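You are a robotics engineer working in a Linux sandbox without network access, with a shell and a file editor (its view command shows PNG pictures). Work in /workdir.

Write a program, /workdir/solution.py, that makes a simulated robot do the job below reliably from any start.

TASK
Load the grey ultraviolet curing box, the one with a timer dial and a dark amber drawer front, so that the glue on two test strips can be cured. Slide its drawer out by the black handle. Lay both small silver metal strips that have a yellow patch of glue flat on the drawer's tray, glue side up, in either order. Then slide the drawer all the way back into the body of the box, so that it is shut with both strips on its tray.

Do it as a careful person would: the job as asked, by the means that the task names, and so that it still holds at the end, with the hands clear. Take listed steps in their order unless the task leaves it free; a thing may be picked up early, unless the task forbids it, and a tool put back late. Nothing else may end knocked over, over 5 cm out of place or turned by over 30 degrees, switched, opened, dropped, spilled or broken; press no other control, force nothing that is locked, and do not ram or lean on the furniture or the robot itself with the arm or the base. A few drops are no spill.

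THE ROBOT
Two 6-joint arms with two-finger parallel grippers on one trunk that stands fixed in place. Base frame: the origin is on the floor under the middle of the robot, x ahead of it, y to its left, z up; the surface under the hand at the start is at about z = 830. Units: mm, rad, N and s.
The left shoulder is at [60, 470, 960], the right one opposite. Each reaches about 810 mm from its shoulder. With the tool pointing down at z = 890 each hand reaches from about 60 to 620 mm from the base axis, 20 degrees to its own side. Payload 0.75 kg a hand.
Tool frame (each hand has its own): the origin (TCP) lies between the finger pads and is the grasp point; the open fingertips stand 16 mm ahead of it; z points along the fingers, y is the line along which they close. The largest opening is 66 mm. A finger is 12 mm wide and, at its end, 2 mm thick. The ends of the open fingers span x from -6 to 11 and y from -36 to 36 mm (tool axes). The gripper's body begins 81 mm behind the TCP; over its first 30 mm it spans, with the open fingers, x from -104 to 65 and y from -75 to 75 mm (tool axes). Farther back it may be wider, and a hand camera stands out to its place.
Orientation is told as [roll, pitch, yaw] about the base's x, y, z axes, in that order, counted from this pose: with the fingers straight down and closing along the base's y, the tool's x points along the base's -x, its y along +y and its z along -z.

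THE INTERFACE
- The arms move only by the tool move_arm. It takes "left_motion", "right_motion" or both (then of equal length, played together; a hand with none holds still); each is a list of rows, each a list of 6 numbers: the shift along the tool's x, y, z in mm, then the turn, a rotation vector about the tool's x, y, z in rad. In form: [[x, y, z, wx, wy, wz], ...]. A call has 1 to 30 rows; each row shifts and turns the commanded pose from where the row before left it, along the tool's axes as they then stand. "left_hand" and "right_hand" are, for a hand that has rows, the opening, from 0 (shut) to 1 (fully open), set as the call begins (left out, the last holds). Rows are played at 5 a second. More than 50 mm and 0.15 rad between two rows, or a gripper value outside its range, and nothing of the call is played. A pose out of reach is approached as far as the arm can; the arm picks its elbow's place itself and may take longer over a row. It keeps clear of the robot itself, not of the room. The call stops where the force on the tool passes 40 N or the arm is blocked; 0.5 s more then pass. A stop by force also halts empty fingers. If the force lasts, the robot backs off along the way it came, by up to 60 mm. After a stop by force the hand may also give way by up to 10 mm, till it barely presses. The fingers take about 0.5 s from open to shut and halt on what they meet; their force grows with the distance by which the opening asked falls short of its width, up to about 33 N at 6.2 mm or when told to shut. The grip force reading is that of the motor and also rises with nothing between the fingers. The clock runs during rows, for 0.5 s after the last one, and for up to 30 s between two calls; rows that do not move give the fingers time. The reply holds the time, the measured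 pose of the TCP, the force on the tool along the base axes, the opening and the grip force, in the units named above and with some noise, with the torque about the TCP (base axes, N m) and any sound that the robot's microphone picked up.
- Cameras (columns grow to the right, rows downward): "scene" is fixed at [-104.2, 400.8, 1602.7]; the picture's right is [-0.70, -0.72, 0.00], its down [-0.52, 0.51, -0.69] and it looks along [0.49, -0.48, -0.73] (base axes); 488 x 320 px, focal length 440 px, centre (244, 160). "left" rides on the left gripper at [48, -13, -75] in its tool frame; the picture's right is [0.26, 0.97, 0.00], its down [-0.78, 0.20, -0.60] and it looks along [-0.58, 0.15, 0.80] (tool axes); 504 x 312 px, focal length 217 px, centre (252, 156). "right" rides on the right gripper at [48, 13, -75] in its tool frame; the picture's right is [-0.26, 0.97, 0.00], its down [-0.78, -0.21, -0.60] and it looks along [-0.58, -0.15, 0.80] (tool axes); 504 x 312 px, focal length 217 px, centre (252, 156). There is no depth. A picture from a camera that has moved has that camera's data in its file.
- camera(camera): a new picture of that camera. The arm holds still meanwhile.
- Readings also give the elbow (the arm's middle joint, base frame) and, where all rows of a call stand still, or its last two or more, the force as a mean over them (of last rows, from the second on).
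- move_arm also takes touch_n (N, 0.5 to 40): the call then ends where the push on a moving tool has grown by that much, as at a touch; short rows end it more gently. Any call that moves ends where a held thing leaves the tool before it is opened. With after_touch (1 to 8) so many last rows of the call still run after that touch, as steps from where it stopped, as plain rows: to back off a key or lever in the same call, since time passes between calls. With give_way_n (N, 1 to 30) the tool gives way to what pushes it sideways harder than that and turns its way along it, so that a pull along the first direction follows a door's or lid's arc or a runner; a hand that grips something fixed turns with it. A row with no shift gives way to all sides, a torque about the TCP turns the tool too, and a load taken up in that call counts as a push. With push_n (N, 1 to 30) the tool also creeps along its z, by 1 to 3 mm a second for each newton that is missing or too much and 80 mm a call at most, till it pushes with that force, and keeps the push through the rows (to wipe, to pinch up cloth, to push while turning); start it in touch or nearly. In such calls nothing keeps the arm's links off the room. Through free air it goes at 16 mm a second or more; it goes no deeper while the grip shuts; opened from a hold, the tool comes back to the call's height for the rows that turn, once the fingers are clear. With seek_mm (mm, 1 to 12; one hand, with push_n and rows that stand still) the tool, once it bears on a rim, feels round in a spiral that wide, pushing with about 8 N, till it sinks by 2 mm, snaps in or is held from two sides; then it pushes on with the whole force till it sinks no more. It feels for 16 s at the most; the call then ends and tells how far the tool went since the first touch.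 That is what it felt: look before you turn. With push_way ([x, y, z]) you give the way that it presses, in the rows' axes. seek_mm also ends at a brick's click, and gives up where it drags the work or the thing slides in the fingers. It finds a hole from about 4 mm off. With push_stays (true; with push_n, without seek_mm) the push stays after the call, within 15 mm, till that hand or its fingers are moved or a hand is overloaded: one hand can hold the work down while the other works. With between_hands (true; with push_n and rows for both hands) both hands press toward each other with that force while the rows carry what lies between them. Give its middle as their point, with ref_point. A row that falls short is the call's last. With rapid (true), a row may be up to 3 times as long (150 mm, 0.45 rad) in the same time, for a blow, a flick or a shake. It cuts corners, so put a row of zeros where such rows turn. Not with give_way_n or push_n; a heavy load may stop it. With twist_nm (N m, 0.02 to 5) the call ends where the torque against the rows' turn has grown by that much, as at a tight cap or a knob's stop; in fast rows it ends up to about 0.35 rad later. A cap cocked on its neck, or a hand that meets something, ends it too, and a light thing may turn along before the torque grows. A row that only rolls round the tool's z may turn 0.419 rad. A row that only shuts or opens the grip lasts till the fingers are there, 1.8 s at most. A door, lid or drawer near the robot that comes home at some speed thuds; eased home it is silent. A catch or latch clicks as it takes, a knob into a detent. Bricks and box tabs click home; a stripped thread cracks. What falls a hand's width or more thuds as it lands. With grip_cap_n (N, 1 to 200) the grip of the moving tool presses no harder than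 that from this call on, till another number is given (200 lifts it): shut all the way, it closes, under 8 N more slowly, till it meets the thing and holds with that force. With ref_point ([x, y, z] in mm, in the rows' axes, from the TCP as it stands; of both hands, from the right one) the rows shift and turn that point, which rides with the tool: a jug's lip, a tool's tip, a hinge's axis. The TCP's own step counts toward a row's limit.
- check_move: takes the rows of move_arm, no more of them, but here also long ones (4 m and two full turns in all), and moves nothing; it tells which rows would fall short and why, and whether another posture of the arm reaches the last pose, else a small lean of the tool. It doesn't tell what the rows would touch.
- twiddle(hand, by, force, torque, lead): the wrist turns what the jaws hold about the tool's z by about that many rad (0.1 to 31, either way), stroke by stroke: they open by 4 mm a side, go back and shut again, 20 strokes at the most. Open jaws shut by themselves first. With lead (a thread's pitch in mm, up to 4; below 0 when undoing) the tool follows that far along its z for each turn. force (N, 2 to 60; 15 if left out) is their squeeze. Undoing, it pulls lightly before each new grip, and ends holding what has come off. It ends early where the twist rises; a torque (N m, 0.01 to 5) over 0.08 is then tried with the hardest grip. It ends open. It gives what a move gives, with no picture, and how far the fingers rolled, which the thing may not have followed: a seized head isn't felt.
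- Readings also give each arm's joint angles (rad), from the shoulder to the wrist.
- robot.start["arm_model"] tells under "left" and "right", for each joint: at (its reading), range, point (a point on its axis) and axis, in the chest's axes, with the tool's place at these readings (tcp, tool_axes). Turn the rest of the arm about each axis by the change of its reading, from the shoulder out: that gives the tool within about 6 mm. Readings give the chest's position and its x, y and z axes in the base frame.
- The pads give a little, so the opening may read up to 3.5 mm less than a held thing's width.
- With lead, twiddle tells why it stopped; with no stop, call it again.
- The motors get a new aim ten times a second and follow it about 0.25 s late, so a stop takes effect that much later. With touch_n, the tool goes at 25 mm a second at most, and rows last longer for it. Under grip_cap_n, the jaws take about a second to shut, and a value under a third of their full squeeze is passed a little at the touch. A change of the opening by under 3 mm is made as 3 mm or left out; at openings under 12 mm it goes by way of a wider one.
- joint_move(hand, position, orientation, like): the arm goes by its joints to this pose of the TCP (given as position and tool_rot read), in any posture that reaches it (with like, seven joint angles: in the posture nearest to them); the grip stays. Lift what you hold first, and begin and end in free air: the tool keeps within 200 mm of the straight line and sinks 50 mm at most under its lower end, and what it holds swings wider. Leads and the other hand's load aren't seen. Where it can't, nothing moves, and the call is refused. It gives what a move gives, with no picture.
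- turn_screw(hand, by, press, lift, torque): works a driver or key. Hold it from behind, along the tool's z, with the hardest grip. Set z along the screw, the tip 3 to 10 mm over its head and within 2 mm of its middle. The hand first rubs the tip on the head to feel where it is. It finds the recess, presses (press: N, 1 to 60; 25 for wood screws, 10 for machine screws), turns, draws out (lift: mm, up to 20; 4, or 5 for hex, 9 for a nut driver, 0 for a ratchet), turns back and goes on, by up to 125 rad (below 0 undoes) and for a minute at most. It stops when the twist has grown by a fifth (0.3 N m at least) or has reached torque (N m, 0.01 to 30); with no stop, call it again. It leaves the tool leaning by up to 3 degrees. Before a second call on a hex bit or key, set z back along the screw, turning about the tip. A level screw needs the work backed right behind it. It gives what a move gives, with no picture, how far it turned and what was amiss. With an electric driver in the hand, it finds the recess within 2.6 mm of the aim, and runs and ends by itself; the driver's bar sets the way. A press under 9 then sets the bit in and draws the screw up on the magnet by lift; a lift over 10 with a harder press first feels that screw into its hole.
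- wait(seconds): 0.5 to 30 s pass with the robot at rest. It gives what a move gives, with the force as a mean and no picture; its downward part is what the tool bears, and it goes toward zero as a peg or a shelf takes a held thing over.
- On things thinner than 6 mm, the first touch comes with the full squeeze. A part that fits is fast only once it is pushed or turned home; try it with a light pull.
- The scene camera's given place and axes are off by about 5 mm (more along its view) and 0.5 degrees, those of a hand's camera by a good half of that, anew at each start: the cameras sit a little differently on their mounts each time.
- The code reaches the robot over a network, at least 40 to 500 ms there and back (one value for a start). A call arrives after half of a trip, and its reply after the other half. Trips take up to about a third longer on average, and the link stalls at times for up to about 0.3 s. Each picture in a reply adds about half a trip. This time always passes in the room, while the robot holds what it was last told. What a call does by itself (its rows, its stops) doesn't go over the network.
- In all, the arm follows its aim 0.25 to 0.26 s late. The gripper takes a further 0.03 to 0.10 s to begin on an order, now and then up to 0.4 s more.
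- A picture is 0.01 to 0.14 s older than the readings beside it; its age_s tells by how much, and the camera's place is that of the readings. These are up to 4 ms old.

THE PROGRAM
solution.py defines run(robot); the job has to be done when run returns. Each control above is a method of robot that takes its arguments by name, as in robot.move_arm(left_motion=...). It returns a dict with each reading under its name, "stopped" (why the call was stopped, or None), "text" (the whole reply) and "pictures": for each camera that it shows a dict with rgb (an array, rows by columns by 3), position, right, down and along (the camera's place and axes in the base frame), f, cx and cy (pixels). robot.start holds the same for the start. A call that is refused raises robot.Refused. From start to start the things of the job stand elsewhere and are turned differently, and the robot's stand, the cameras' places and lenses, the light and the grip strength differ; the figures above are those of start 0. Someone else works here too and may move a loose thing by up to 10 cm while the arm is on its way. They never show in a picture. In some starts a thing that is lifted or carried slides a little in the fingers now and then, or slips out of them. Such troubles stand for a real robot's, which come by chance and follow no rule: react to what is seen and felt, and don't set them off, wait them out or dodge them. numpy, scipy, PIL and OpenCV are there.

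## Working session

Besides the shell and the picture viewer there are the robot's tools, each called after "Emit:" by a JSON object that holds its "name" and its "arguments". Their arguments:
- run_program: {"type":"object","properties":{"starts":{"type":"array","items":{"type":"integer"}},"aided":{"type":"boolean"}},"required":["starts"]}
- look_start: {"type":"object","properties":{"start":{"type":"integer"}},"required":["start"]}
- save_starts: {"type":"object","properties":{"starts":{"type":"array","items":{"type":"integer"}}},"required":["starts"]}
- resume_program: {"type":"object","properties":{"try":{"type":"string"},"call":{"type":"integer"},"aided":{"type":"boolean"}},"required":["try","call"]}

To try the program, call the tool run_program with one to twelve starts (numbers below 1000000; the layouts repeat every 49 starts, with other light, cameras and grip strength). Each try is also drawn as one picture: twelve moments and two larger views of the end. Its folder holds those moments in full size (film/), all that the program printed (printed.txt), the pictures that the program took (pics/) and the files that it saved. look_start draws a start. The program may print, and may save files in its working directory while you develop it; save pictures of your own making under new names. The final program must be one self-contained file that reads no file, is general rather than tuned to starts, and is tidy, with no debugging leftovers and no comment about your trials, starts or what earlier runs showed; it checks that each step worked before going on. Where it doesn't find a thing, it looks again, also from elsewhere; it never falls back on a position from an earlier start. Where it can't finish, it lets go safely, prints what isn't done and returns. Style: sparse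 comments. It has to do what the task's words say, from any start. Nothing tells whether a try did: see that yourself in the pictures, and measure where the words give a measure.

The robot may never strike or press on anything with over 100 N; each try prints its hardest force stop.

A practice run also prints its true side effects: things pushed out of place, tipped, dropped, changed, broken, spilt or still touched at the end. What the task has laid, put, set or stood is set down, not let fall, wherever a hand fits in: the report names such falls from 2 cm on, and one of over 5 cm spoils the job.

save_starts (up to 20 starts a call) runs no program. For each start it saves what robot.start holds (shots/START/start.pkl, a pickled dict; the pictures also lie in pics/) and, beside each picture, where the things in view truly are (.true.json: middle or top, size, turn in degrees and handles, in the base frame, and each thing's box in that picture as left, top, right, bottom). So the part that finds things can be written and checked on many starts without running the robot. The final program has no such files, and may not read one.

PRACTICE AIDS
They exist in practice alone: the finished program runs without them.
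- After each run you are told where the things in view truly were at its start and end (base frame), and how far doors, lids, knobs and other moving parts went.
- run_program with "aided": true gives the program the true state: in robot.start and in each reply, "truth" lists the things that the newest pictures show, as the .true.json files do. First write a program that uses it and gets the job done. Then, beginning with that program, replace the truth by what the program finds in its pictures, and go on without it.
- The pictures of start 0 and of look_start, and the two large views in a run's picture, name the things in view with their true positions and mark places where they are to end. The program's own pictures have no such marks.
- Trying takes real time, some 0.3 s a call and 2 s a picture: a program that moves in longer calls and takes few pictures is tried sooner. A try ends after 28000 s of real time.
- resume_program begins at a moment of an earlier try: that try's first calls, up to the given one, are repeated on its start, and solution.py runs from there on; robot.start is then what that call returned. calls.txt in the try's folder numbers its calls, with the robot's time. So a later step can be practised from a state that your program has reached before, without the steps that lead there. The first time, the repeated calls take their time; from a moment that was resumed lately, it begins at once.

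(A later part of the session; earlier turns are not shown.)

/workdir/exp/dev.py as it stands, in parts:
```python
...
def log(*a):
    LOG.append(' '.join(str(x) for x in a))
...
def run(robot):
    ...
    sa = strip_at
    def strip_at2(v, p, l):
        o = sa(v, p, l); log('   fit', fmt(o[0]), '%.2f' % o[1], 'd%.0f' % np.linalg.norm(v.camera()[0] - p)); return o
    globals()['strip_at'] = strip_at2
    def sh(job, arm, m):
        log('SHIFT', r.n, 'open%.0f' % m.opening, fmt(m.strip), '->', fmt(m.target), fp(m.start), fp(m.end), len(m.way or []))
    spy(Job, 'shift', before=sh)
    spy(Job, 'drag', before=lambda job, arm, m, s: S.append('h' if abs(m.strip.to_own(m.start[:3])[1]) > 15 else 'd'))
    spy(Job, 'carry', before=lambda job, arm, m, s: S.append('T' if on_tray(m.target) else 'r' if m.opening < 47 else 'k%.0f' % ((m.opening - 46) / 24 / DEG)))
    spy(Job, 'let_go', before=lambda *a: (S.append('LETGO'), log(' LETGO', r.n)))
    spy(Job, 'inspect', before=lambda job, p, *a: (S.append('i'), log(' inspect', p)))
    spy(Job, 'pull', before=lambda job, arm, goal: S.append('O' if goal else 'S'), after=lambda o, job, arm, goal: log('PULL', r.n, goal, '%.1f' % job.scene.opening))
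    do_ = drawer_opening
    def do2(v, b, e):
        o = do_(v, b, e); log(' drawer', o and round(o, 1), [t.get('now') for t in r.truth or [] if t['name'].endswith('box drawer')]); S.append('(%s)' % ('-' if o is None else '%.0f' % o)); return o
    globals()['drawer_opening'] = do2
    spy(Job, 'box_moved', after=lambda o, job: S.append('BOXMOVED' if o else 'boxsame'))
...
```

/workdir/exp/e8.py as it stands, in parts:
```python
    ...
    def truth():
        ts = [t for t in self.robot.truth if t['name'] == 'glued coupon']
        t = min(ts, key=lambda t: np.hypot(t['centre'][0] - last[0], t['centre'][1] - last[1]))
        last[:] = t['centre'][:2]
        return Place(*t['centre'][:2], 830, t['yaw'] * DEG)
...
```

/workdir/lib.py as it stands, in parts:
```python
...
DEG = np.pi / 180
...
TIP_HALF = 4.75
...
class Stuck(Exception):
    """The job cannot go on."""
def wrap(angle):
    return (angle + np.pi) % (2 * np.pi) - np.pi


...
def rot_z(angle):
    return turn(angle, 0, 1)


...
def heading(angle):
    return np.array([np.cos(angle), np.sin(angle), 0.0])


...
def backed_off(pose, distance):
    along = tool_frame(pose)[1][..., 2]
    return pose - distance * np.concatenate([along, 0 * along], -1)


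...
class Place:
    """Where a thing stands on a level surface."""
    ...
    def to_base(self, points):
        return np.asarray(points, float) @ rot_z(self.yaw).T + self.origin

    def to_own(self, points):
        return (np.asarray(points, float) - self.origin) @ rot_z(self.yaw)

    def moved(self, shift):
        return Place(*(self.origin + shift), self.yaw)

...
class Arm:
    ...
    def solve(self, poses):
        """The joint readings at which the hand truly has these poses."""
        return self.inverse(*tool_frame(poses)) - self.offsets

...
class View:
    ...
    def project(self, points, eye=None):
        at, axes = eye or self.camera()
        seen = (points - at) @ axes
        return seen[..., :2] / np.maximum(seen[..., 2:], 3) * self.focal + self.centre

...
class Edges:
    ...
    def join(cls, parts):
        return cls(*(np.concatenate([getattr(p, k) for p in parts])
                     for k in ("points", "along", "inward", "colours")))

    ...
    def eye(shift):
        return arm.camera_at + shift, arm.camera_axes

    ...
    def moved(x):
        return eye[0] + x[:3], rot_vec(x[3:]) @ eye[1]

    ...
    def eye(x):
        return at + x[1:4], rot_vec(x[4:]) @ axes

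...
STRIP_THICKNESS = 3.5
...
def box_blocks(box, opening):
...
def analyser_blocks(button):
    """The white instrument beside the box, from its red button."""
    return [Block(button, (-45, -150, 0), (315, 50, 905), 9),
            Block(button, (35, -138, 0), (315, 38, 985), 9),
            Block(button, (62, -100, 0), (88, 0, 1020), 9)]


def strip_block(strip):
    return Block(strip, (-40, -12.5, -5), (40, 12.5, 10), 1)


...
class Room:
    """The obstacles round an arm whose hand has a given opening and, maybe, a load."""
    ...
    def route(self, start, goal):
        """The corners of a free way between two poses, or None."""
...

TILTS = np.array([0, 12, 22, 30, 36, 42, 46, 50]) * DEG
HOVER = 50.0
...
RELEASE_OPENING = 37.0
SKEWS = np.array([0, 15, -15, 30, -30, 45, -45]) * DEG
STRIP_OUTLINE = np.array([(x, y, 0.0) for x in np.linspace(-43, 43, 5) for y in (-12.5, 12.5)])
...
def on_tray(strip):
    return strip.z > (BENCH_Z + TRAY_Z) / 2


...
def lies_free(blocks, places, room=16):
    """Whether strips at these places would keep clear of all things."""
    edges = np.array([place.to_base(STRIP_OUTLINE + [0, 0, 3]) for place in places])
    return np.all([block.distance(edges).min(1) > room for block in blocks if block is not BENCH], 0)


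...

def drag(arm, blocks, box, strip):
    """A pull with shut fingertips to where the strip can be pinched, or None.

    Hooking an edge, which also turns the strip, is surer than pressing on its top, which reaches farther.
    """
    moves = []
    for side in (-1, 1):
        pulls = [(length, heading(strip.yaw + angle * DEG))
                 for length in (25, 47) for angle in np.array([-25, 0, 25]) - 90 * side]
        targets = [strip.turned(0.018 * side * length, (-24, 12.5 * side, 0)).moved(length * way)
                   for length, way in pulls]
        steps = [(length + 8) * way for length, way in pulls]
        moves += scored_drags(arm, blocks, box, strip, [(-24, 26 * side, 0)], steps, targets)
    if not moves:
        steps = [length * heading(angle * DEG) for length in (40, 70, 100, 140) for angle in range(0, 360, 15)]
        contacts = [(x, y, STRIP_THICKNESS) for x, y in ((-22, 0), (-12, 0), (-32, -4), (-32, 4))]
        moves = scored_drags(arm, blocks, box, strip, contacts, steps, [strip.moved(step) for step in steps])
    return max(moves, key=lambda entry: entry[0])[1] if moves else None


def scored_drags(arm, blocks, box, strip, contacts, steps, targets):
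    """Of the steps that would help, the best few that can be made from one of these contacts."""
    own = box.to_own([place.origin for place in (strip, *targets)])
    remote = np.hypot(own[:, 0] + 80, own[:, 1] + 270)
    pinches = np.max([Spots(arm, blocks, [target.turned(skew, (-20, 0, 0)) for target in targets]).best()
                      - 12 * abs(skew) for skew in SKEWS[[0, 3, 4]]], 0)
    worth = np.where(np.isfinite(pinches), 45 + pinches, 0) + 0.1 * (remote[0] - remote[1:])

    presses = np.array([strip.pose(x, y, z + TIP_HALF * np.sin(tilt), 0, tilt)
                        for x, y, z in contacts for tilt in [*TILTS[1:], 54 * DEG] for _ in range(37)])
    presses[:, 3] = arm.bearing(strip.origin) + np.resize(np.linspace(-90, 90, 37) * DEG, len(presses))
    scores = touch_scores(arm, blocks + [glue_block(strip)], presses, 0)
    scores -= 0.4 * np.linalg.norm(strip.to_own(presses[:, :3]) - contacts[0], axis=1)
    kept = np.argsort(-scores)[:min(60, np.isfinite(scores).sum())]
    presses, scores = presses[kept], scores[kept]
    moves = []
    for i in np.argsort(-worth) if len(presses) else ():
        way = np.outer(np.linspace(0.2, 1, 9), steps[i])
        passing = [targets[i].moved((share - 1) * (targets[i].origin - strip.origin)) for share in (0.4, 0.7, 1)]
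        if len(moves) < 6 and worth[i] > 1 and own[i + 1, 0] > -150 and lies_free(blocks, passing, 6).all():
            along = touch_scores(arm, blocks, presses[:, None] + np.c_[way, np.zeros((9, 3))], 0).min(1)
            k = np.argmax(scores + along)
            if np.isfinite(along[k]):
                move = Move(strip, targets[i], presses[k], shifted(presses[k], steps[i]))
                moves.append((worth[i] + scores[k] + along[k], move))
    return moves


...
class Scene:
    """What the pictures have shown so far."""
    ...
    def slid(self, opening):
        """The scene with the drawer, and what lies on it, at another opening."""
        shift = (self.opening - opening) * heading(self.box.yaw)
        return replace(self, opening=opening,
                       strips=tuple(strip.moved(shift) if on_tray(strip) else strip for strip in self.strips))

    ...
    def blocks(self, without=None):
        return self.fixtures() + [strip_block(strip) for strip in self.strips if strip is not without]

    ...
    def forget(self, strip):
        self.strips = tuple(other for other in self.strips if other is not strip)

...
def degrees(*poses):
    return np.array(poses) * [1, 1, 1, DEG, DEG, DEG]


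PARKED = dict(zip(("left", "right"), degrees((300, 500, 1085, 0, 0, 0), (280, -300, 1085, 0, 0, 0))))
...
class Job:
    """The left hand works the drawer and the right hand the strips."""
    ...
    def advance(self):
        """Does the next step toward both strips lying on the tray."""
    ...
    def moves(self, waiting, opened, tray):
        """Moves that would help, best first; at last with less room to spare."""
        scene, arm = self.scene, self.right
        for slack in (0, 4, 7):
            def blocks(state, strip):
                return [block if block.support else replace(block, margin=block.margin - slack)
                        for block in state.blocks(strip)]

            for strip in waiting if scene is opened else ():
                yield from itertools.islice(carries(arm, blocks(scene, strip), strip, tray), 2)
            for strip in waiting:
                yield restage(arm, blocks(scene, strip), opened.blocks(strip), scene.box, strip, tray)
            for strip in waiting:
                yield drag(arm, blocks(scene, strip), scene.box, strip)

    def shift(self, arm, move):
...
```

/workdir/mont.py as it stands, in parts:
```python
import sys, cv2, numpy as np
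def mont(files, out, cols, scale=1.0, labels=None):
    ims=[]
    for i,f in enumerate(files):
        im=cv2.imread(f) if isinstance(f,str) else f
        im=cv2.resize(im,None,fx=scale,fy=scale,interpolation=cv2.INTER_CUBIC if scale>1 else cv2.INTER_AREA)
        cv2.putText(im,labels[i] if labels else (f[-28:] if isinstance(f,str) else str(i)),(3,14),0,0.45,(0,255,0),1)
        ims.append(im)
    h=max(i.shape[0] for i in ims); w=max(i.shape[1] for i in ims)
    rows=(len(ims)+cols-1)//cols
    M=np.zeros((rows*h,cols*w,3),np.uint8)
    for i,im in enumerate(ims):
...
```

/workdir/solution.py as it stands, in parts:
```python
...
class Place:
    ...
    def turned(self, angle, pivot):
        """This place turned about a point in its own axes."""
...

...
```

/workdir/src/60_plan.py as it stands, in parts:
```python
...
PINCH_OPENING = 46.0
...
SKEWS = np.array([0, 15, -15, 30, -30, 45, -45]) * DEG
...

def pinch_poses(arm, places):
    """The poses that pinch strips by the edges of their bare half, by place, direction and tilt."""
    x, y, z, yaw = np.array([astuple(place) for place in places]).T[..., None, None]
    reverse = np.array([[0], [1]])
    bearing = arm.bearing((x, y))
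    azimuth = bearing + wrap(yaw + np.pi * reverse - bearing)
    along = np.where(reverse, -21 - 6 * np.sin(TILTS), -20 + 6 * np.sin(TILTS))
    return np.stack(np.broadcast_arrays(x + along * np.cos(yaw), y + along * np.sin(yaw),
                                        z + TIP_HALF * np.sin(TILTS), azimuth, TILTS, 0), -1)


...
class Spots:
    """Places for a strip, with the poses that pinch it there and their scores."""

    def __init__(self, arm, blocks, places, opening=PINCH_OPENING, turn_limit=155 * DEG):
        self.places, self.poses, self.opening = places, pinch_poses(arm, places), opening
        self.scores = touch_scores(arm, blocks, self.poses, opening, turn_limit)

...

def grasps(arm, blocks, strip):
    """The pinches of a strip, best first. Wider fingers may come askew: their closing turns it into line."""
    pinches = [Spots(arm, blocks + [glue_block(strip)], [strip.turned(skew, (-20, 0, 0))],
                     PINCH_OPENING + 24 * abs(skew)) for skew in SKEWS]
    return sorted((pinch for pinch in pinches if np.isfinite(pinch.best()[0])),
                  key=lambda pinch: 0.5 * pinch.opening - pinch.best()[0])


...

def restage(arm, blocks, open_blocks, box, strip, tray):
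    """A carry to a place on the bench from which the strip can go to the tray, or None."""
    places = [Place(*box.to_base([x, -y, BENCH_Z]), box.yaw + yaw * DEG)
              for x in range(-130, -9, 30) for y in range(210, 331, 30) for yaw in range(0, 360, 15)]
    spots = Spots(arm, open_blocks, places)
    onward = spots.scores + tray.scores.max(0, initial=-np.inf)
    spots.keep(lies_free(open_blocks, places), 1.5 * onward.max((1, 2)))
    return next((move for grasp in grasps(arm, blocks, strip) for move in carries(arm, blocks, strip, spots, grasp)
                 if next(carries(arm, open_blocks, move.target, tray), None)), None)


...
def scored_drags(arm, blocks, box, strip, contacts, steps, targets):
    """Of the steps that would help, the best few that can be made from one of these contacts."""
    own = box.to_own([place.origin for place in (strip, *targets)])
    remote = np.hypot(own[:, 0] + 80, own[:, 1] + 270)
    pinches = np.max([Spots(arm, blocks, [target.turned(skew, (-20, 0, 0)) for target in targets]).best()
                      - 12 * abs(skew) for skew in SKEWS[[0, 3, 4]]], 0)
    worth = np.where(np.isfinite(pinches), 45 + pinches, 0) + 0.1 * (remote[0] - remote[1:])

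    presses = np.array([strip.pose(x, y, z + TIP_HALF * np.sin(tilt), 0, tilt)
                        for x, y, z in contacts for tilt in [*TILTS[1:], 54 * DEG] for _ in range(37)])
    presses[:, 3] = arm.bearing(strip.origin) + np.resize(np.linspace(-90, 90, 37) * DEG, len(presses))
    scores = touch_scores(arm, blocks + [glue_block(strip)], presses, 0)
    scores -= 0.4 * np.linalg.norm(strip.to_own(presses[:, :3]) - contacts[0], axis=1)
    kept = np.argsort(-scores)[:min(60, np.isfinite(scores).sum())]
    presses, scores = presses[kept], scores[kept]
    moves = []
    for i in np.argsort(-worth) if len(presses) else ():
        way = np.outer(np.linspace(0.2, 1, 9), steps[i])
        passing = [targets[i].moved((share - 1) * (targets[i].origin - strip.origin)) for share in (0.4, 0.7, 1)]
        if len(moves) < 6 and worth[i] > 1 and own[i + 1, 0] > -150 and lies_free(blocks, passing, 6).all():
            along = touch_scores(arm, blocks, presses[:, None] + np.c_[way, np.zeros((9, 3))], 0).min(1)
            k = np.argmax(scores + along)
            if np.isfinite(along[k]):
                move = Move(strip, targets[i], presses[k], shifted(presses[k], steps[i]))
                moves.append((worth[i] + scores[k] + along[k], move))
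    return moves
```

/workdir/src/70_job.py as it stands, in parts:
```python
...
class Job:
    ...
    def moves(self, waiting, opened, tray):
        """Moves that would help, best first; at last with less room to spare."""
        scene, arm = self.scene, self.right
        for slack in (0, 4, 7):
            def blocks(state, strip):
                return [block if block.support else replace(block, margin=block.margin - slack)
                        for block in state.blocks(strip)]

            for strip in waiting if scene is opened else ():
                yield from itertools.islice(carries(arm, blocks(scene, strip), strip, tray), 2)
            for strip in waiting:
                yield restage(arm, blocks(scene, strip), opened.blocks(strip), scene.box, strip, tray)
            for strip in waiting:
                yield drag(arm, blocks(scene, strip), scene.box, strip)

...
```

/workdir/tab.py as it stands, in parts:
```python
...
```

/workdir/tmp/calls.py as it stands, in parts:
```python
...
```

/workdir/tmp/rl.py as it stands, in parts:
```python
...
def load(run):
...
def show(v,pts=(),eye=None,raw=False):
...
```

Emit:
{"name": "run_program", "arguments": {"starts": [4], "aided": true}}

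```text
start 4: the program ran to its end; ended at 181 s after 137 calls; force stops 2, the hardest at 40 N; side effects: none; picture: runs/020_start4/film.png
truly, at the start (base frame, mm): ultraviolet curing box drawer middle [687.0, 200.0, 867.0], slid to 0.0 (shut 0.0, open 200.0); glued coupon middle [533.0, -91.0, 834.0], turned 54.0 degrees; glued coupon middle [636.0, -124.0, 835.0], turned 53.0 degrees; ultraviolet curing box start button middle [597.0, 250.0, 978.0], slid to -0.0 (shut 0.0, open 3.0); ultraviolet curing box power button middle [597.0, 315.0, 978.0], slid to -0.0 (shut 0.0, open 3.0); ultraviolet curing box timer dial middle [590.0, 100.0, 1002.0], turned to 0.0 degrees (shut 0.0, open 160.0); moisture analyser power button middle [565.0, -250.0, 903.0], slid to -0.0 (shut 0.0, open 3.0); ultraviolet curing box middle [750.0, 200.0, 945.0], turned -90.0 degrees; moisture analyser start button middle [565.0, -350.0, 903.0], slid to -0.0 (shut 0.0, open 3.0)
truly, at the end (base frame, mm): ultraviolet curing box drawer middle [687.0, 200.0, 867.0], slid to 0.0 (shut 0.0, open 200.0); glued coupon middle [570.0, -26.0, 834.0], turned 54.0 degrees; glued coupon middle [636.0, -124.0, 835.0], turned 53.0 degrees; moisture analyser start button middle [565.0, -350.0, 903.0], slid to -0.0 (shut 0.0, open 3.0); moisture analyser power button middle [565.0, -250.0, 903.0], slid to -0.0 (shut 0.0, open 3.0); sheet mould middle [577.0, 560.0, 841.0], turned -90.0 degrees; mould top plate middle [646.0, 560.0, 853.0], turned -90.0 degrees; ultraviolet curing box start button middle [597.0, 250.0, 978.0], slid to -0.0 (shut 0.0, open 3.0); moisture analyser lid middle [698.0, -300.0, 964.0], turned to -0.0 degrees (shut 0.0, open 85.0)
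truly, parts that move: ultraviolet curing box drawer slides from 0 (shut) to 200 (open) mm: 0 at the start, 0 to 0 on the way, 0 at the end; ultraviolet curing box start button slides from 0 (shut) to 3 (open) mm: -0 at the start, -0 to -0 on the way, -0 at the end; ultraviolet curing box power button slides from 0 (shut) to 3 (open) mm: -0 at the start, -0 to -0 on the way, -0 at the end; ultraviolet curing box timer dial turns from 0 (shut) to 160 (open) degrees: 0 at the start, 0 to 0 on the way, 0 at the end; moisture analyser power button slides from 0 (shut) to 3 (open) mm: -0 at the start, -0 to -0 on the way, -0 at the end; moisture analyser start button slides from 0 (shut) to 3 (open) mm: -0 at the start, -0 to -0 on the way, -0 at the end; moisture analyser lid turns from 0 (shut) to 85 (open) degrees: -0 at the start, -0 to -0 on the way, -0 at the end; sixth compounding bench drawer slides from 0 (shut) to 360 (open) mm: 0 at the start, 0 to 0 on the way, 0 at the end
Not done: 2 of the 2 strips not on the tray
 | calls 137 pics 34 cpu 4 F F
```

```bash
cd /workdir && grep -h "EXP" runs/020_start4/log.txt | cut -c1-230
```

```text
EXP 0 30 0 0 9 -1 touch [-0.5  1.8  4.5] press [ 1.6  1.8 -0.2] Fz 10.9 drag [-12.3 -19.    0.1] Fz -0.2 strip [0. 1.] 0 lead [-1.3  0.4]
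EXP 0 46 0 0 9 -1 touch [0.9 1.6 4.2] press [0.5 0.5 0.6] Fz 8.9 drag [-13.  -18.1   0.4] Fz -3.8 strip [0. 0.] 0 lead [-1.2  0.7]
EXP 0 46 0 0 9 1 touch [ 1.1 -1.   5.1] press [ 1.3  1.  -0.2] Fz 8.2 drag [11.1 20.2  0.1] Fz 6.3 strip [0. 0.] 0 lead [ 1.3 -0.1]
EXP noway
EXP noway
EXP 0 46 0 0 25 1 touch [-1.4  1.8  5.7] press [ 5.2  3.6 -1.2] Fz 16.4 drag [13.5 18.2  0.3] Fz 11.9 strip [0. 0.] 0 lead [2.3 0.4]
EXP 0 46 10 0 12 -1 touch [-0.5  1.3  5.3] press [2.1 1.5 0.4] Fz 10.1 drag [-12.2 -19.   -1.1] Fz -2.6 strip [0. 0.] 0 lead [-1.1  0.7]
EXP 0 46 -10 0 12 1 touch [1.3 0.3 5.6] press [ 2.1  1.  -1. ] Fz 9.6 drag [11.1 19.9  0.8] Fz 6.4 strip [0. 0.] 0 lead [ 1.6 -0.1]
EXP noway
EXP noway
EXP 10 46 0 10 12 -1 touch [-0.2  1.2  5.1] press [ 1.5  3.4 -0.3] Fz 10.4 drag [-11.4 -19.    0.5] Fz -2.3 strip [0. 0.] 0 lead [-1.   0.7]
EXP 10 46 0 0 40 -1 touch [2.2 0.8 4.9] press [7.6 4.4 0. ] Fz 21.4 drag [-14.6 -14.6  -0.6] Fz 8.0 strip [0. 0.] 0 lead [1.3 0.8]
EXP 10 46 0 0 40 1 touch [0.8 1.  5.5] press [ 7.6  8.9 -0.5] Fz 21.8 drag [12.5 15.9 -0.2] Fz 20.8 strip [1. 1.] 0 lead [3.6 0.3]
```

```bash
cd /workdir && python tmp/calls.py 020_start4 | cut -c1-200; python - <<'EOF'
import sys; sys.path.insert(0,'/workdir/tmp'); sys.path.insert(0,'/workdir')
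from rl import *
import json,glob
seen={}
for f in glob.glob('shots/4/pics/*.true.json')+glob.glob('shots/6/pics/*.true.json'):
    for t in json.load(open(f)):
        if 'analyser' in t['name'] or 'coupon' in t['name']: seen[t['name']]={k:v for k,v in t.items() if k!='box'}
for v in seen.values(): print(v)
ims=[]
for run,n in (('018_start4',14),('018_start4',26),('018_start6',16),('018_start43',18)):
    A,V=load(run); v=V[n]; sc=V[max(V)].scene
    im=cv2.resize(show(v),None,fx=1.5,fy=1.5,interpolation=cv2.INTER_CUBIC)
    for b in analyser_blocks(Place(*np.median(sc.buttons,0)[:2],0,sc.box.yaw)):
        lo,hi=np.array(b.low,float),np.array(b.high,float); lo[2]=830
        for ax in range(3):
            for s in itertools.product((0,1),repeat=2):
                a=lo.copy(); o=[i for i in range(3) if i!=ax]
                for i,k in zip(o,s): a[i]=hi[i] if k else lo[i]
                P=np.tile(a,(30,1)); P[:,ax]=np.linspace(lo[ax],hi[ax],30)
                for u in v.project(b.place.to_base(P))*1.5:
                    if np.abs(u).max()<2000: cv2.circle(im,tuple(np.round(u).astype(int).tolist()),1,(0,0,255),-1)
    ims.append(im[::-1,::-1].copy())
mont(ims,'tmp/m.png',2,1,['a','b','c','d'])
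EOF
```

```text
20 r 6 sum [-10.7  -4.9  37.1   0.3  -0.1   0.4] pos [562.5 -29.6 863. ] F [-23.6, -27.7, -0.8] T [0.24, -0.38, 0.14] q [ 47.7  62.5  29.7 -24.2  67.3  48. ] w 0.0 
21 r 3 sum [-15.2  -0.4 -20.5  -1.   -2.    0.3] pos [563.8 -30.6 863.2] F [2.6, 3.0, -5.6] T [0.23, -0.11, 0.1] q [ 47.7  62.5  29.7 -24.6  67.3  47.5] w 0.0 
22 r 5 sum [ 4.6  3.1  2.8 -0.3 -0.2  0.3] pos [561.9 -28.2 861.5] F [-19.1, -22.0, -2.3] T [0.27, -0.32, 0.19] q [ 48.   62.3  30.5 -24.8  66.5  48.9] w 0.0 STOP
23 r 4 sum [-12.7  -4.1 -13.1  -0.9  -1.6   0.7] pos [563.4 -31.7 860.8] F [-20.7, -23.6, -3.0] T [0.26, -0.28, 0.19] q [ 47.7  61.   33.4 -25.2  64.7  49.4] w 0.0 STOP
21 r 3 sum [-15.2  -0.4 -20.5  -1.   -2.    0.3] pos [563.8 -30.6 863.2] F [2.6, 3.0, -5.6] T [0.23, -0.11, 0.1] q [ 47.7  62.5  29.7 -24.6  67.3  47.5] w 0.0 
22 r 5 sum [ 4.6  3.1  2.8 -0.3 -0.2  0.3] pos [561.9 -28.2 861.5] F [-19.1, -22.0, -2.3] T [0.27, -0.32, 0.19] q [ 48.   62.3  30.5 -24.8  66.5  48.9] w 0.0 STOP
23 r 4 sum [-12.7  -4.1 -13.1  -0.9  -1.6   0.7] pos [563.4 -31.7 860.8] F [-20.7, -23.6, -3.0] T [0.26, -0.28, 0.19] q [ 47.7  61.   33.4 -25.2  64.7  49.4] w 0.0 STOP
24 r 3 sum [ 7.4  2.7  5.6  0.1  0.9 -0.4] pos [560.8 -29.2 859. ] F [0.7, -0.3, 3.7] T [-0.07, -0.02, -0.04] q [ 47.9  61.1  33.4 -24.9  64.6  49.3] w 0.0 Traceback (most recent call last):
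  File "<stdin>", line 7, in <module>
TypeError: string indices must be integers, not 'str'
```

View /workdir/tmp/m.png

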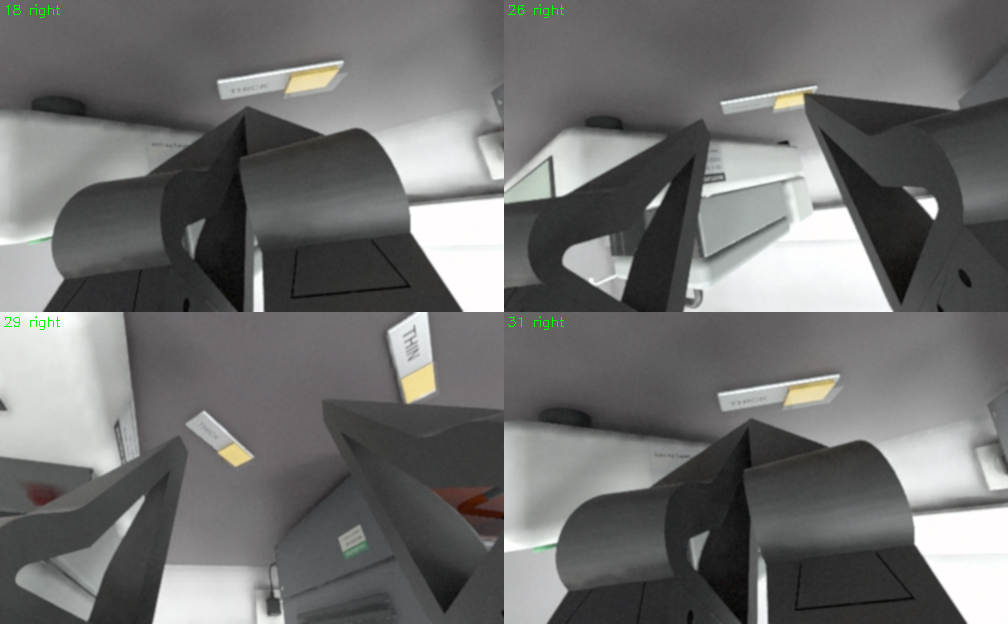

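```bash
cd /workdir && python - <<'EOF'
import sys; sys.path.insert(0,'/workdir/tmp'); sys.path.insert(0,'/workdir')
from rl import *
T=tab.truth(4)
for k,v in T.items():
    if 'analyser' in k or 'coupon' in k: print(k,str(v)[:260])
ims=[]
for run,n in (('018_start4',14),('018_start4',26),('018_start6',16),('018_start43',18)):
    A,V=load(run); v=V[n]; sc=V[max(V)].scene
    im=cv2.resize(show(v),None,fx=1.5,fy=1.5,interpolation=cv2.INTER_CUBIC)
    for b in analyser_blocks(Place(*np.median(sc.buttons,0)[:2],0,sc.box.yaw)):
        lo,hi=np.array(b.low,float),np.array(b.high,float); lo[2]=830
        for ax in range(3):
            for s in itertools.product((0,1),repeat=2):
                a=lo.copy(); o=[i for i in range(3) if i!=ax]
                for i,k in zip(o,s): a[i]=hi[i] if k else lo[i]
                P=np.tile(a,(30,1)); P[:,ax]=np.linspace(lo[ax],hi[ax],30)
                for u in v.project(b.place.to_base(P))*1.5:
                    if np.abs(u).max()<2000: cv2.circle(im,tuple(np.round(u).astype(int).tolist()),1,(0,0,255),-1)
    ims.append(im[::-1,::-1].copy())
mont(ims,'tmp/m.png',2,1,['a','b','c','d'])
EOF
```

```text
moisture analyser power button {'name': 'moisture analyser power button', 'centre': [565.0, -250.0, 903.0], 'handles': [[565.0, -250.0, 907.0]], 'moves': 'slides', 'axis': [0.0, 0.0, -1.0], 'now': -0.0, 'shut_open': [0.0, 3.0], 'box': [212, 245, 223, 253]}
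moisture analyser start button {'name': 'moisture analyser start button', 'centre': [565.0, -350.0, 903.0], 'handles': [[565.0, -350.0, 907.0]], 'moves': 'slides', 'axis': [0.0, 0.0, -1.0], 'now': -0.0, 'shut_open': [0.0, 3.0], 'box': [167, 254, 176, 261]}
coupons [{'name': 'glued coupon', 'centre': [533.0, -91.0, 834.0], 'size': [80.0, 25.0, 8.0], 'yaw': 54.0, 'tilt': 0, 'foot_top_z': [830.0, 838.0], 'box': [254, 245, 291, 274]}, {'name': 'glued coupon', 'centre': [636.0, -124.0, 835.0], 'size': [80.0, 25.0, 11.0], 'ya
```

View /workdir/tmp/m.png

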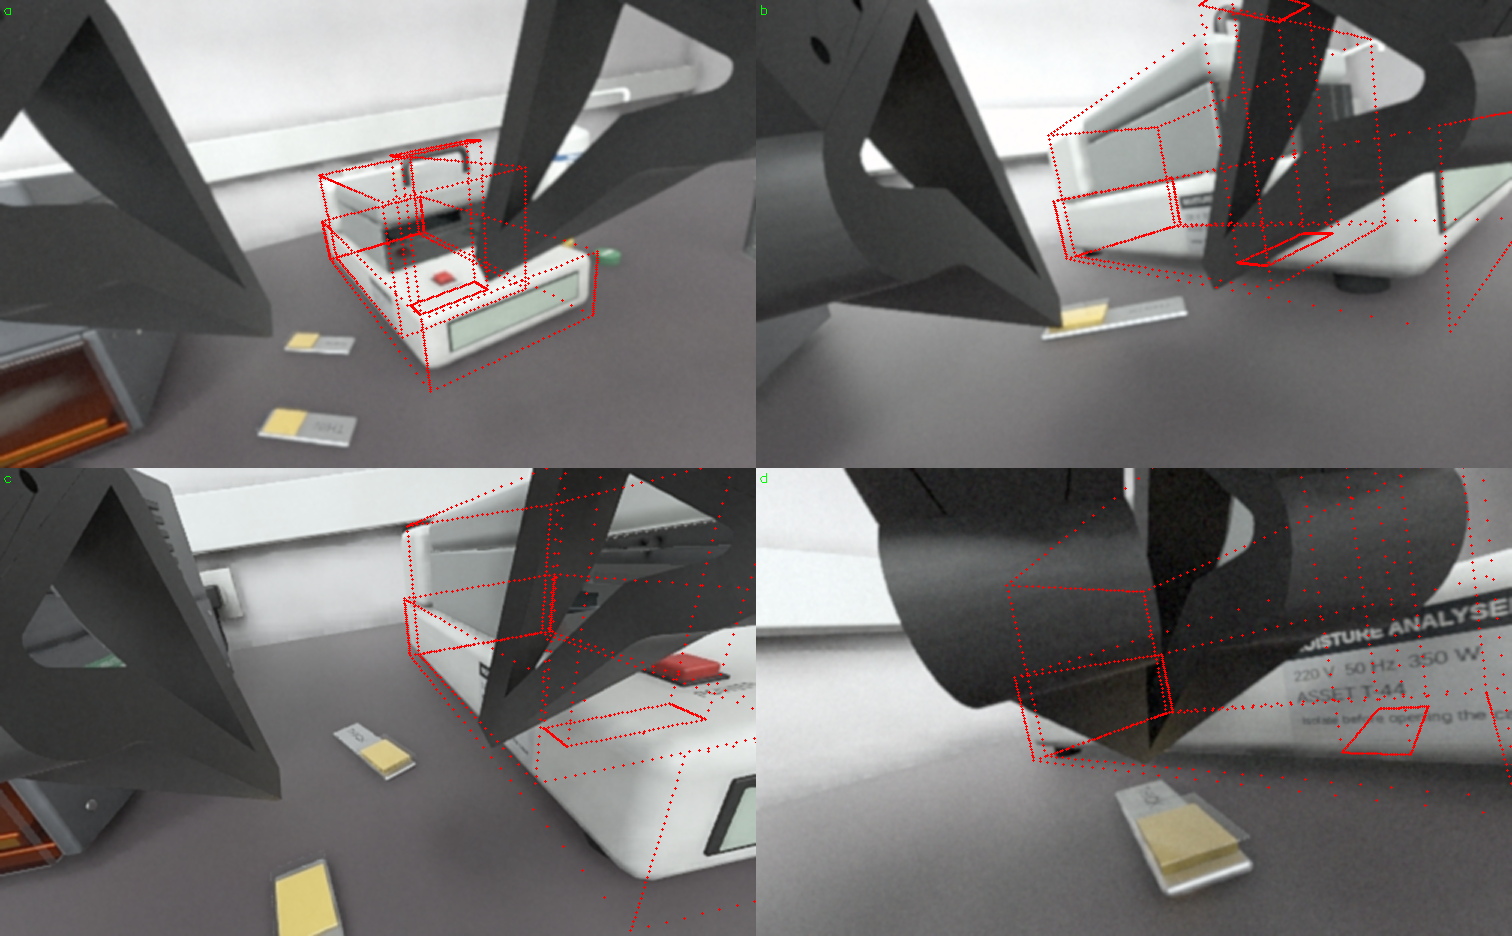

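```bash
cd /workdir && cat > tmp/sim.py <<'EOF'
"""offline planner simulation with the real Job.advance; top presses never work"""
from load7 import *
from multiprocessing import Pool
import lib
def push(strip,p0,p1,mu=0.8):
    # quasi-static point push by a fingertip of radius 4
    x=np.array([strip.x,strip.y,strip.yaw]); n=int(np.linalg.norm(p1-p0)/0.5)+1
    for p in np.linspace(p0,p1,n):
        R=rot_z(x[2])[:2,:2]; o=(p-x[:2])@R; pen=np.array([44,16.5])-np.abs(o)
        if pen.min()<=0: continue
        k=pen.argmin(); nrm=np.zeros(2); nrm[k]=-np.sign(o[k]); v=((p1-p0)/n)@R; r=o-[3,0]; rp=np.array([-r[1],r[0]])
        M=np.eye(2)+np.outer(rp,rp)/22**2; F=np.linalg.solve(M,v); t=np.array([-nrm[1],nrm[0]])
        if F@nrm<=0 or abs(F@t)>mu*(F@nrm): F=nrm+mu*np.sign(F@t)*t
        F=F*pen[k]/max((M@F)@nrm,.2); x[:2]+=R@F; x[2]+=rp@F/22**2
    return Place(x[0],x[1],830,x[2])
class Sim(Job):
    def go(s,arm,pose,opening=66):
        c=Room(arm,s.scene.blocks(),min(opening,46)).route(s.at,pose)
        if c is None: s.log.append('noway'); return False
        s.at=pose; return True
    def slide_drawer(s,goal):
        s.log.append('O' if goal else 'S'); s.scene=s.scene.slid(goal); s.at=PARKED['right']; return True
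    def shift(s,arm,m):
        s.scene.forget(m.strip); t=m.target
        if m.opening: s.log.append('T' if on_tray(t) else 'r' if m.opening<47 else 'k%.0f'%((m.opening-46)/24/DEG))
        elif m.start[2]-TIP_HALF*np.sin(m.start[4])>831.5: s.log.append('TOP'); raise Stuck('top')
        else:
            s.log.append('h'); t=push(m.strip,m.start[:2],m.end[:2])
        s.scene.strips+=(t,); s.at=backed_off(m.end,50)
def free(st,box,other):
    an=analyser_blocks(Place(box.x+5,box.y-450,0,0))[0]
    return lies_free([*box_blocks(box,0),an,strip_block(other)],[st],3)[0] and st.x-box.x>-170
def one(a):
    s,seed=a; t0=time.time(); r=F(); r.start=pickle.load(open(f'shots/{s}/start.pkl','rb')); J=Sim(r); J.log=[]; J.at=PARKED['right']
    T=tab.truth(s); h=T['ultraviolet curing box drawer']['handles'][0]; box=Place(h[0],h[1],0,0)
    S=[Place(*c['centre'][:2],830,np.radians(c['yaw'])) for c in T['coupons']]; rg=np.random.default_rng(seed*100+s); i=None
    while seed:
        i=rg.integers(2); n=S[i].moved(rg.uniform(50,100)*heading(rg.uniform(0,6.28)))
        if free(n,box,S[1-i]) and np.hypot(n.x-60,n.y+470)<810: S[i]=n; break
    J.scene=Scene(box=box,buttons=(np.array([h[0]-3,h[1]-447,906]),),surveyed=True,strips=tuple(S)); ok=False
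    try:
        for _ in range(14):
            if all(map(J.scene.stowed,J.scene.strips)): ok=True; break
            J.advance()
    except Stuck as e: J.log.append(str(e)[-5:])
    d=lambda p:'(%d,%d,%d|%d)'%(*box.to_own(p.origin)[:2],np.degrees(wrap(p.yaw)),np.hypot(p.x-60,p.y+470))
    return ok,f'{s}/{seed} {int(h[0])},{int(h[1])} '+' '.join(J.log)+('' if ok else ' FAIL '+' '.join(d(p) for p in J.scene.strips if not on_tray(p)))+' %.0fs'%(time.time()-t0)
if __name__=='__main__':
    seeds=[int(x) for x in sys.argv[1].split(',')]; L=[int(a) for a in sys.argv[2:]] or range(49); n=0; jobs=[(s,k) for k in seeds for s in L]
    with Pool(2) as p:
        for ok,l in p.imap(one,jobs):
            n+=ok
            if not ok or len(jobs)<25: print(l,flush=True)
    print(n,'of',len(jobs))
EOF
python - <<'EOF'
def sub(path, a, b):
    s = open(path).read()
    assert s.count(a) == 1, (path, s.count(a), a)
    open(path, 'w').write(s.replace(a, b))
p='/workdir/src/60_plan.py'
sub(p,"46, 50]) * DEG","46, 50, 54]) * DEG")
sub(p,"[*TILTS[1:], 54 * DEG]","TILTS[1:]")
sub(p,"SKEWS = np.array([0, 15, -15, 30, -30, 45, -45]) * DEG","SKEWS = np.linspace(-48, 48, 13) * DEG")
sub(p,"SKEWS[[0, 3, 4]]","SKEWS[2::4]")
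sub(p,"def drag(arm, blocks, box, strip):\n    \"\"\"A pull with shut fingertips to where the strip can be pinched, or None.\n\n    Hooking an edge, which also turns the strip, is surer than pressing on its top, which reaches farther.\n    \"\"\"","def hook(arm, blocks, box, strip):\n    \"\"\"A push on an edge with shut fingertips that brings the strip nearer or turns it for a pinch, or None.\"\"\"")
sub(p,'''[(-24, 26 * side, 0)], steps, targets)
    if not moves:
        steps = [length * heading(angle * DEG) for length in (40, 70, 100, 140) for angle in range(0, 360, 15)]
        contacts = [(x, y, STRIP_THICKNESS) for x, y in ((-22, 0), (-12, 0), (-32, -4), (-32, 4))]
        moves = scored_drags(arm, blocks, box, strip, contacts, steps, [strip.moved(step) for step in steps])
    return max(moves, key=lambda entry: entry[0])[1] if moves else None
''','''[(-24, 26 * side, 0), (-24, 21 * side, 0), (-33, 21 * side, 0), (-14, 21 * side, 0)], steps, targets)
    return max(moves, key=lambda entry: entry[0])[1] if moves else None


def drag(arm, blocks, box, strip):
    steps = [length * heading(angle * DEG) for length in (40, 70, 100, 140) for angle in range(0, 360, 15)]
    contacts = [(x, y, STRIP_THICKNESS) for x, y in ((-22, 0), (-12, 0), (-32, -4), (-32, 4))]
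    moves = scored_drags(arm, blocks, box, strip, contacts, steps, [strip.moved(step) for step in steps])
    return max(moves, key=lambda entry: entry[0])[1] if moves else None
''')
p='/workdir/src/70_job.py'
sub(p,'''                yield drag(arm, blocks(scene, strip), scene.box, strip)
''','''                yield hook(arm, blocks(scene, strip), scene.box, strip)
        for strip in waiting:
            yield drag(arm, blocks(scene, strip), scene.box, strip)
''')
EOF
./build.sh exp/dev.py; OMP_NUM_THREADS=1 python tmp/sim.py 0 0 3 4 6 9 24 27 28 30 33 34 39 42 43 46 48
```

```text
0/0 460,150 r k48 O T T 5s
3/0 460,100 h h O T T 10s
4/0 560,200 h k48 O T r T 4s
6/0 560,200 TOP top FAIL (-30,-284,11|608) 2s
9/0 510,150 h O T T 3s
24/0 510,100 h k32 O T T 5s
27/0 560,150 k8 k48 O T T 3s
28/0 510,150 h O T T 3s
30/0 460,150 k48 O T T 3s
33/0 510,150 k16 h O T T 4s
34/0 560,150 k32 O T r T 3s
39/0 460,150 TOP top FAIL (-21,-204,142|562) 3s
42/0 560,0 k24 k40 O T r T 20s
43/0 560,100 TOP top FAIL (-64,-327,-31|499) 2s
46/0 460,150 k32 O T T 4s
48/0 410,150 k48 O T T 5s
13 of 16
```

```bash
cd /workdir && python - <<'EOF'
def sub(path, a, b):
    s = open(path).read()
    assert s.count(a) == 1, (path, s.count(a), a)
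    open(path, 'w').write(s.replace(a, b))
p='/workdir/src/60_plan.py'
sub(p,"SKEWS = np","BARE_HALF, COVERED_HALF = -20.0, 20.0\nSKEWS = np")
sub(p,'''def pinch_poses(arm, places):
    """The poses that pinch strips by the edges of their bare half, by place, direction and tilt."""''','''def pinch_poses(arm, places, half):
    """The poses that pinch strips by the edges of one half, by place, direction and tilt."""''')
sub(p,"    along = np.where(reverse, -21 - 6 * np.sin(TILTS), -20 + 6 * np.sin(TILTS))","    along = half + np.where(reverse, -1 - 6 * np.sin(TILTS), 6 * np.sin(TILTS))")
sub(p,'''opening=PINCH_OPENING, turn_limit=155 * DEG):
        self.places, self.poses, self.opening = places, pinch_poses(arm, places), opening''','''opening=PINCH_OPENING, turn_limit=155 * DEG, half=BARE_HALF):
        self.places, self.poses, self.opening = places, pinch_poses(arm, places, half), opening''')
sub(p,'''def grasps(arm, blocks, strip):''','''def grasps(arm, blocks, strip, half):''')
sub(p,'''[strip.turned(skew, (-20, 0, 0))],
                     PINCH_OPENING + 24 * abs(skew)) for skew in SKEWS]''','''[strip.turned(skew, (half, 0, 0))],
                     PINCH_OPENING + 24 * abs(skew), half=half) for skew in SKEWS]''')
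sub(p,'''def restage(arm, blocks, open_blocks, box, strip, tray):
    """A carry to a place on the bench from which the strip can go to the tray, or None."""
''','''def restage(arm, blocks, open_blocks, box, strip, tray, half):
    """A carry to a place on the bench from which the strip can go to the tray, or None."""
    pinches = grasps(arm, blocks, strip, half)
    if not pinches:
        return None
''')
sub(p,'''    spots = Spots(arm, open_blocks, places)
    onward = spots.scores + tray.scores.max(0, initial=-np.inf)
''','''    spots = Spots(arm, open_blocks, places, half=half)
    onward = Spots(arm, open_blocks, places).scores + tray.scores.max(0, initial=-np.inf)
''')
sub(p,"for grasp in grasps(arm, blocks, strip) for move","for grasp in pinches for move")
sub(p,"target.turned(skew, (-20, 0, 0))","target.turned(skew, (BARE_HALF, 0, 0))")
p='/workdir/src/70_job.py'
sub(p,'''                yield restage(arm, blocks(scene, strip), opened.blocks(strip), scene.box, strip, tray)
''','''                yield restage(arm, blocks(scene, strip), opened.blocks(strip), scene.box, strip, tray, BARE_HALF)
''')
sub(p,'''                yield hook(arm, blocks(scene, strip), scene.box, strip)
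''','''                yield hook(arm, blocks(scene, strip), scene.box, strip)
                yield restage(arm, blocks(scene, strip), opened.blocks(strip), scene.box, strip, tray, COVERED_HALF)
''')
s=open('tmp/sim.py').read().replace("        if m.opening: s.log","        if m.opening and m.strip.to_own(m.start[:3])[0]>0: s.log.append('G%.0f'%((m.opening-46)/24/DEG))\n        elif m.opening: s.log"); open('tmp/sim.py','w').write(s)
s=open('exp/dev.py').read().replace("S.append('T' if on_tray","S.append(('G' if m.strip.to_own(m.start[:3])[0] > 0 else '') + ('T' if on_tray").replace("/ 24 / DEG))","/ 24 / DEG)))"); open('exp/dev.py','w').write(s)
EOF
./build.sh exp/dev.py; python -m py_compile solution.py; OMP_NUM_THREADS=1 python tmp/sim.py 0 0 3 4 6 9 24 27 28 30 33 34 39 42 43 46 48;  OMP_NUM_THREADS=1 timeout 500 python tmp/sim.py 1,2,3
```

```text
0/0 460,150 r k48 O T T 6s
3/0 460,100 h h O T T 7s
4/0 560,200 h k48 O T r T 4s
6/0 560,200 TOP top FAIL (-30,-284,11|608) 3s
9/0 510,150 h O T T 3s
24/0 510,100 h k32 O T T 7s
27/0 560,150 k8 k48 O T T 5s
28/0 510,150 h O T T 4s
30/0 460,150 k48 O T T 6s
33/0 510,150 k16 h O T T 7s
34/0 560,150 k32 O T r T 5s
39/0 460,150 G48 O T T 5s
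42/0 560,0 k24 k40 O T r T 20s
43/0 560,100 G0 O T r T 10s
46/0 460,150 k32 O T T 4s
48/0 410,150 k48 O T T 5s
15 of 16
6/1 560,200 reach FAIL (-30,-284,11|608) (139,-283,-155|746) 3s
24/1 510,100 reach FAIL (23,-299,15|545) (278,-227,-40|805) 2s
36/1 510,200 TOP top FAIL (-12,-195,45|646) 18s
3/2 460,100 h TOP top FAIL (113,-220,78|621) 4s
4/2 560,200 reach FAIL (-27,-291,54|606) (137,-320,53|726) 1s
6/2 560,200 reach FAIL (-30,-284,11|608) (171,-321,-155|756) 1s
26/2 510,200 TOP top FAIL (-91,-201,27|590) 1s
48/2 410,150 reach FAIL (-31,-261,38|480) (348,-229,-42|800) 2s
6/3 560,200 reach FAIL (-30,-284,11|608) (140,-267,-155|756) 3s
138 of 147
```

```bash
cd /workdir && ls runs/020_start4/film | head -20; python - <<'EOF'
from PIL import Image
import glob
fs=sorted(glob.glob('/workdir/runs/020_start4/film/*')); print([Image.open(f).size for f in fs][:14])
EOF
```

```text
00_0s.png
01_12s.png
02_32s.png
03_44s.png
04_62s.png
05_73s.png
06_91s.png
07_102s.png
08_124s.png
09_139s.png
10_164s.png
11_181s.png
[(640, 400), (640, 400), (640, 400), (640, 400), (640, 400), (640, 400), (640, 400), (640, 400), (640, 400), (640, 400), (640, 400), (640, 400)]
```

View /workdir/runs/020_start4/film.png

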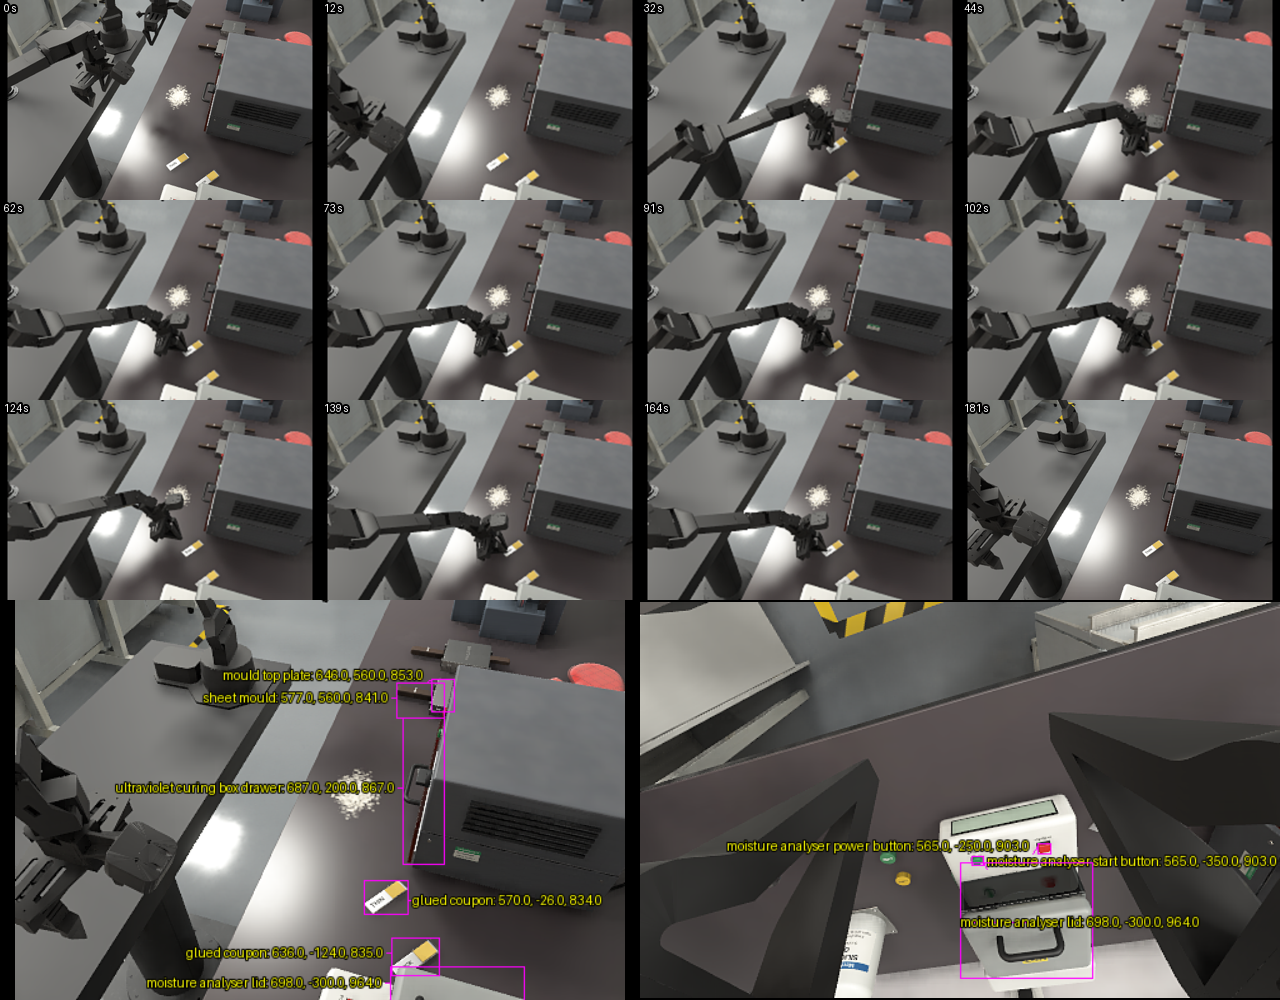

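```bash
cd /workdir && python - <<'EOF'
import cv2,numpy as np
from mont import mont
def c(f,x,y,w=170):
    im=cv2.imread('runs/020_start4/film/'+f)[y:y+w,x:x+w]; im=(255*(im/255.)**.5).astype(np.uint8); return cv2.resize(im,None,fx=440/w,fy=440/w,interpolation=cv2.INTER_CUBIC)
mont([c('00_0s.png',100,50,190),c('04_62s.png',260,180),c('08_124s.png',240,150),c('10_164s.png',270,180),c('11_181s.png',0,130,230),c('03_44s.png',270,170)],'tmp/m.png',3,1,list('abcdef'))
EOF
```

```text
(no output)
```

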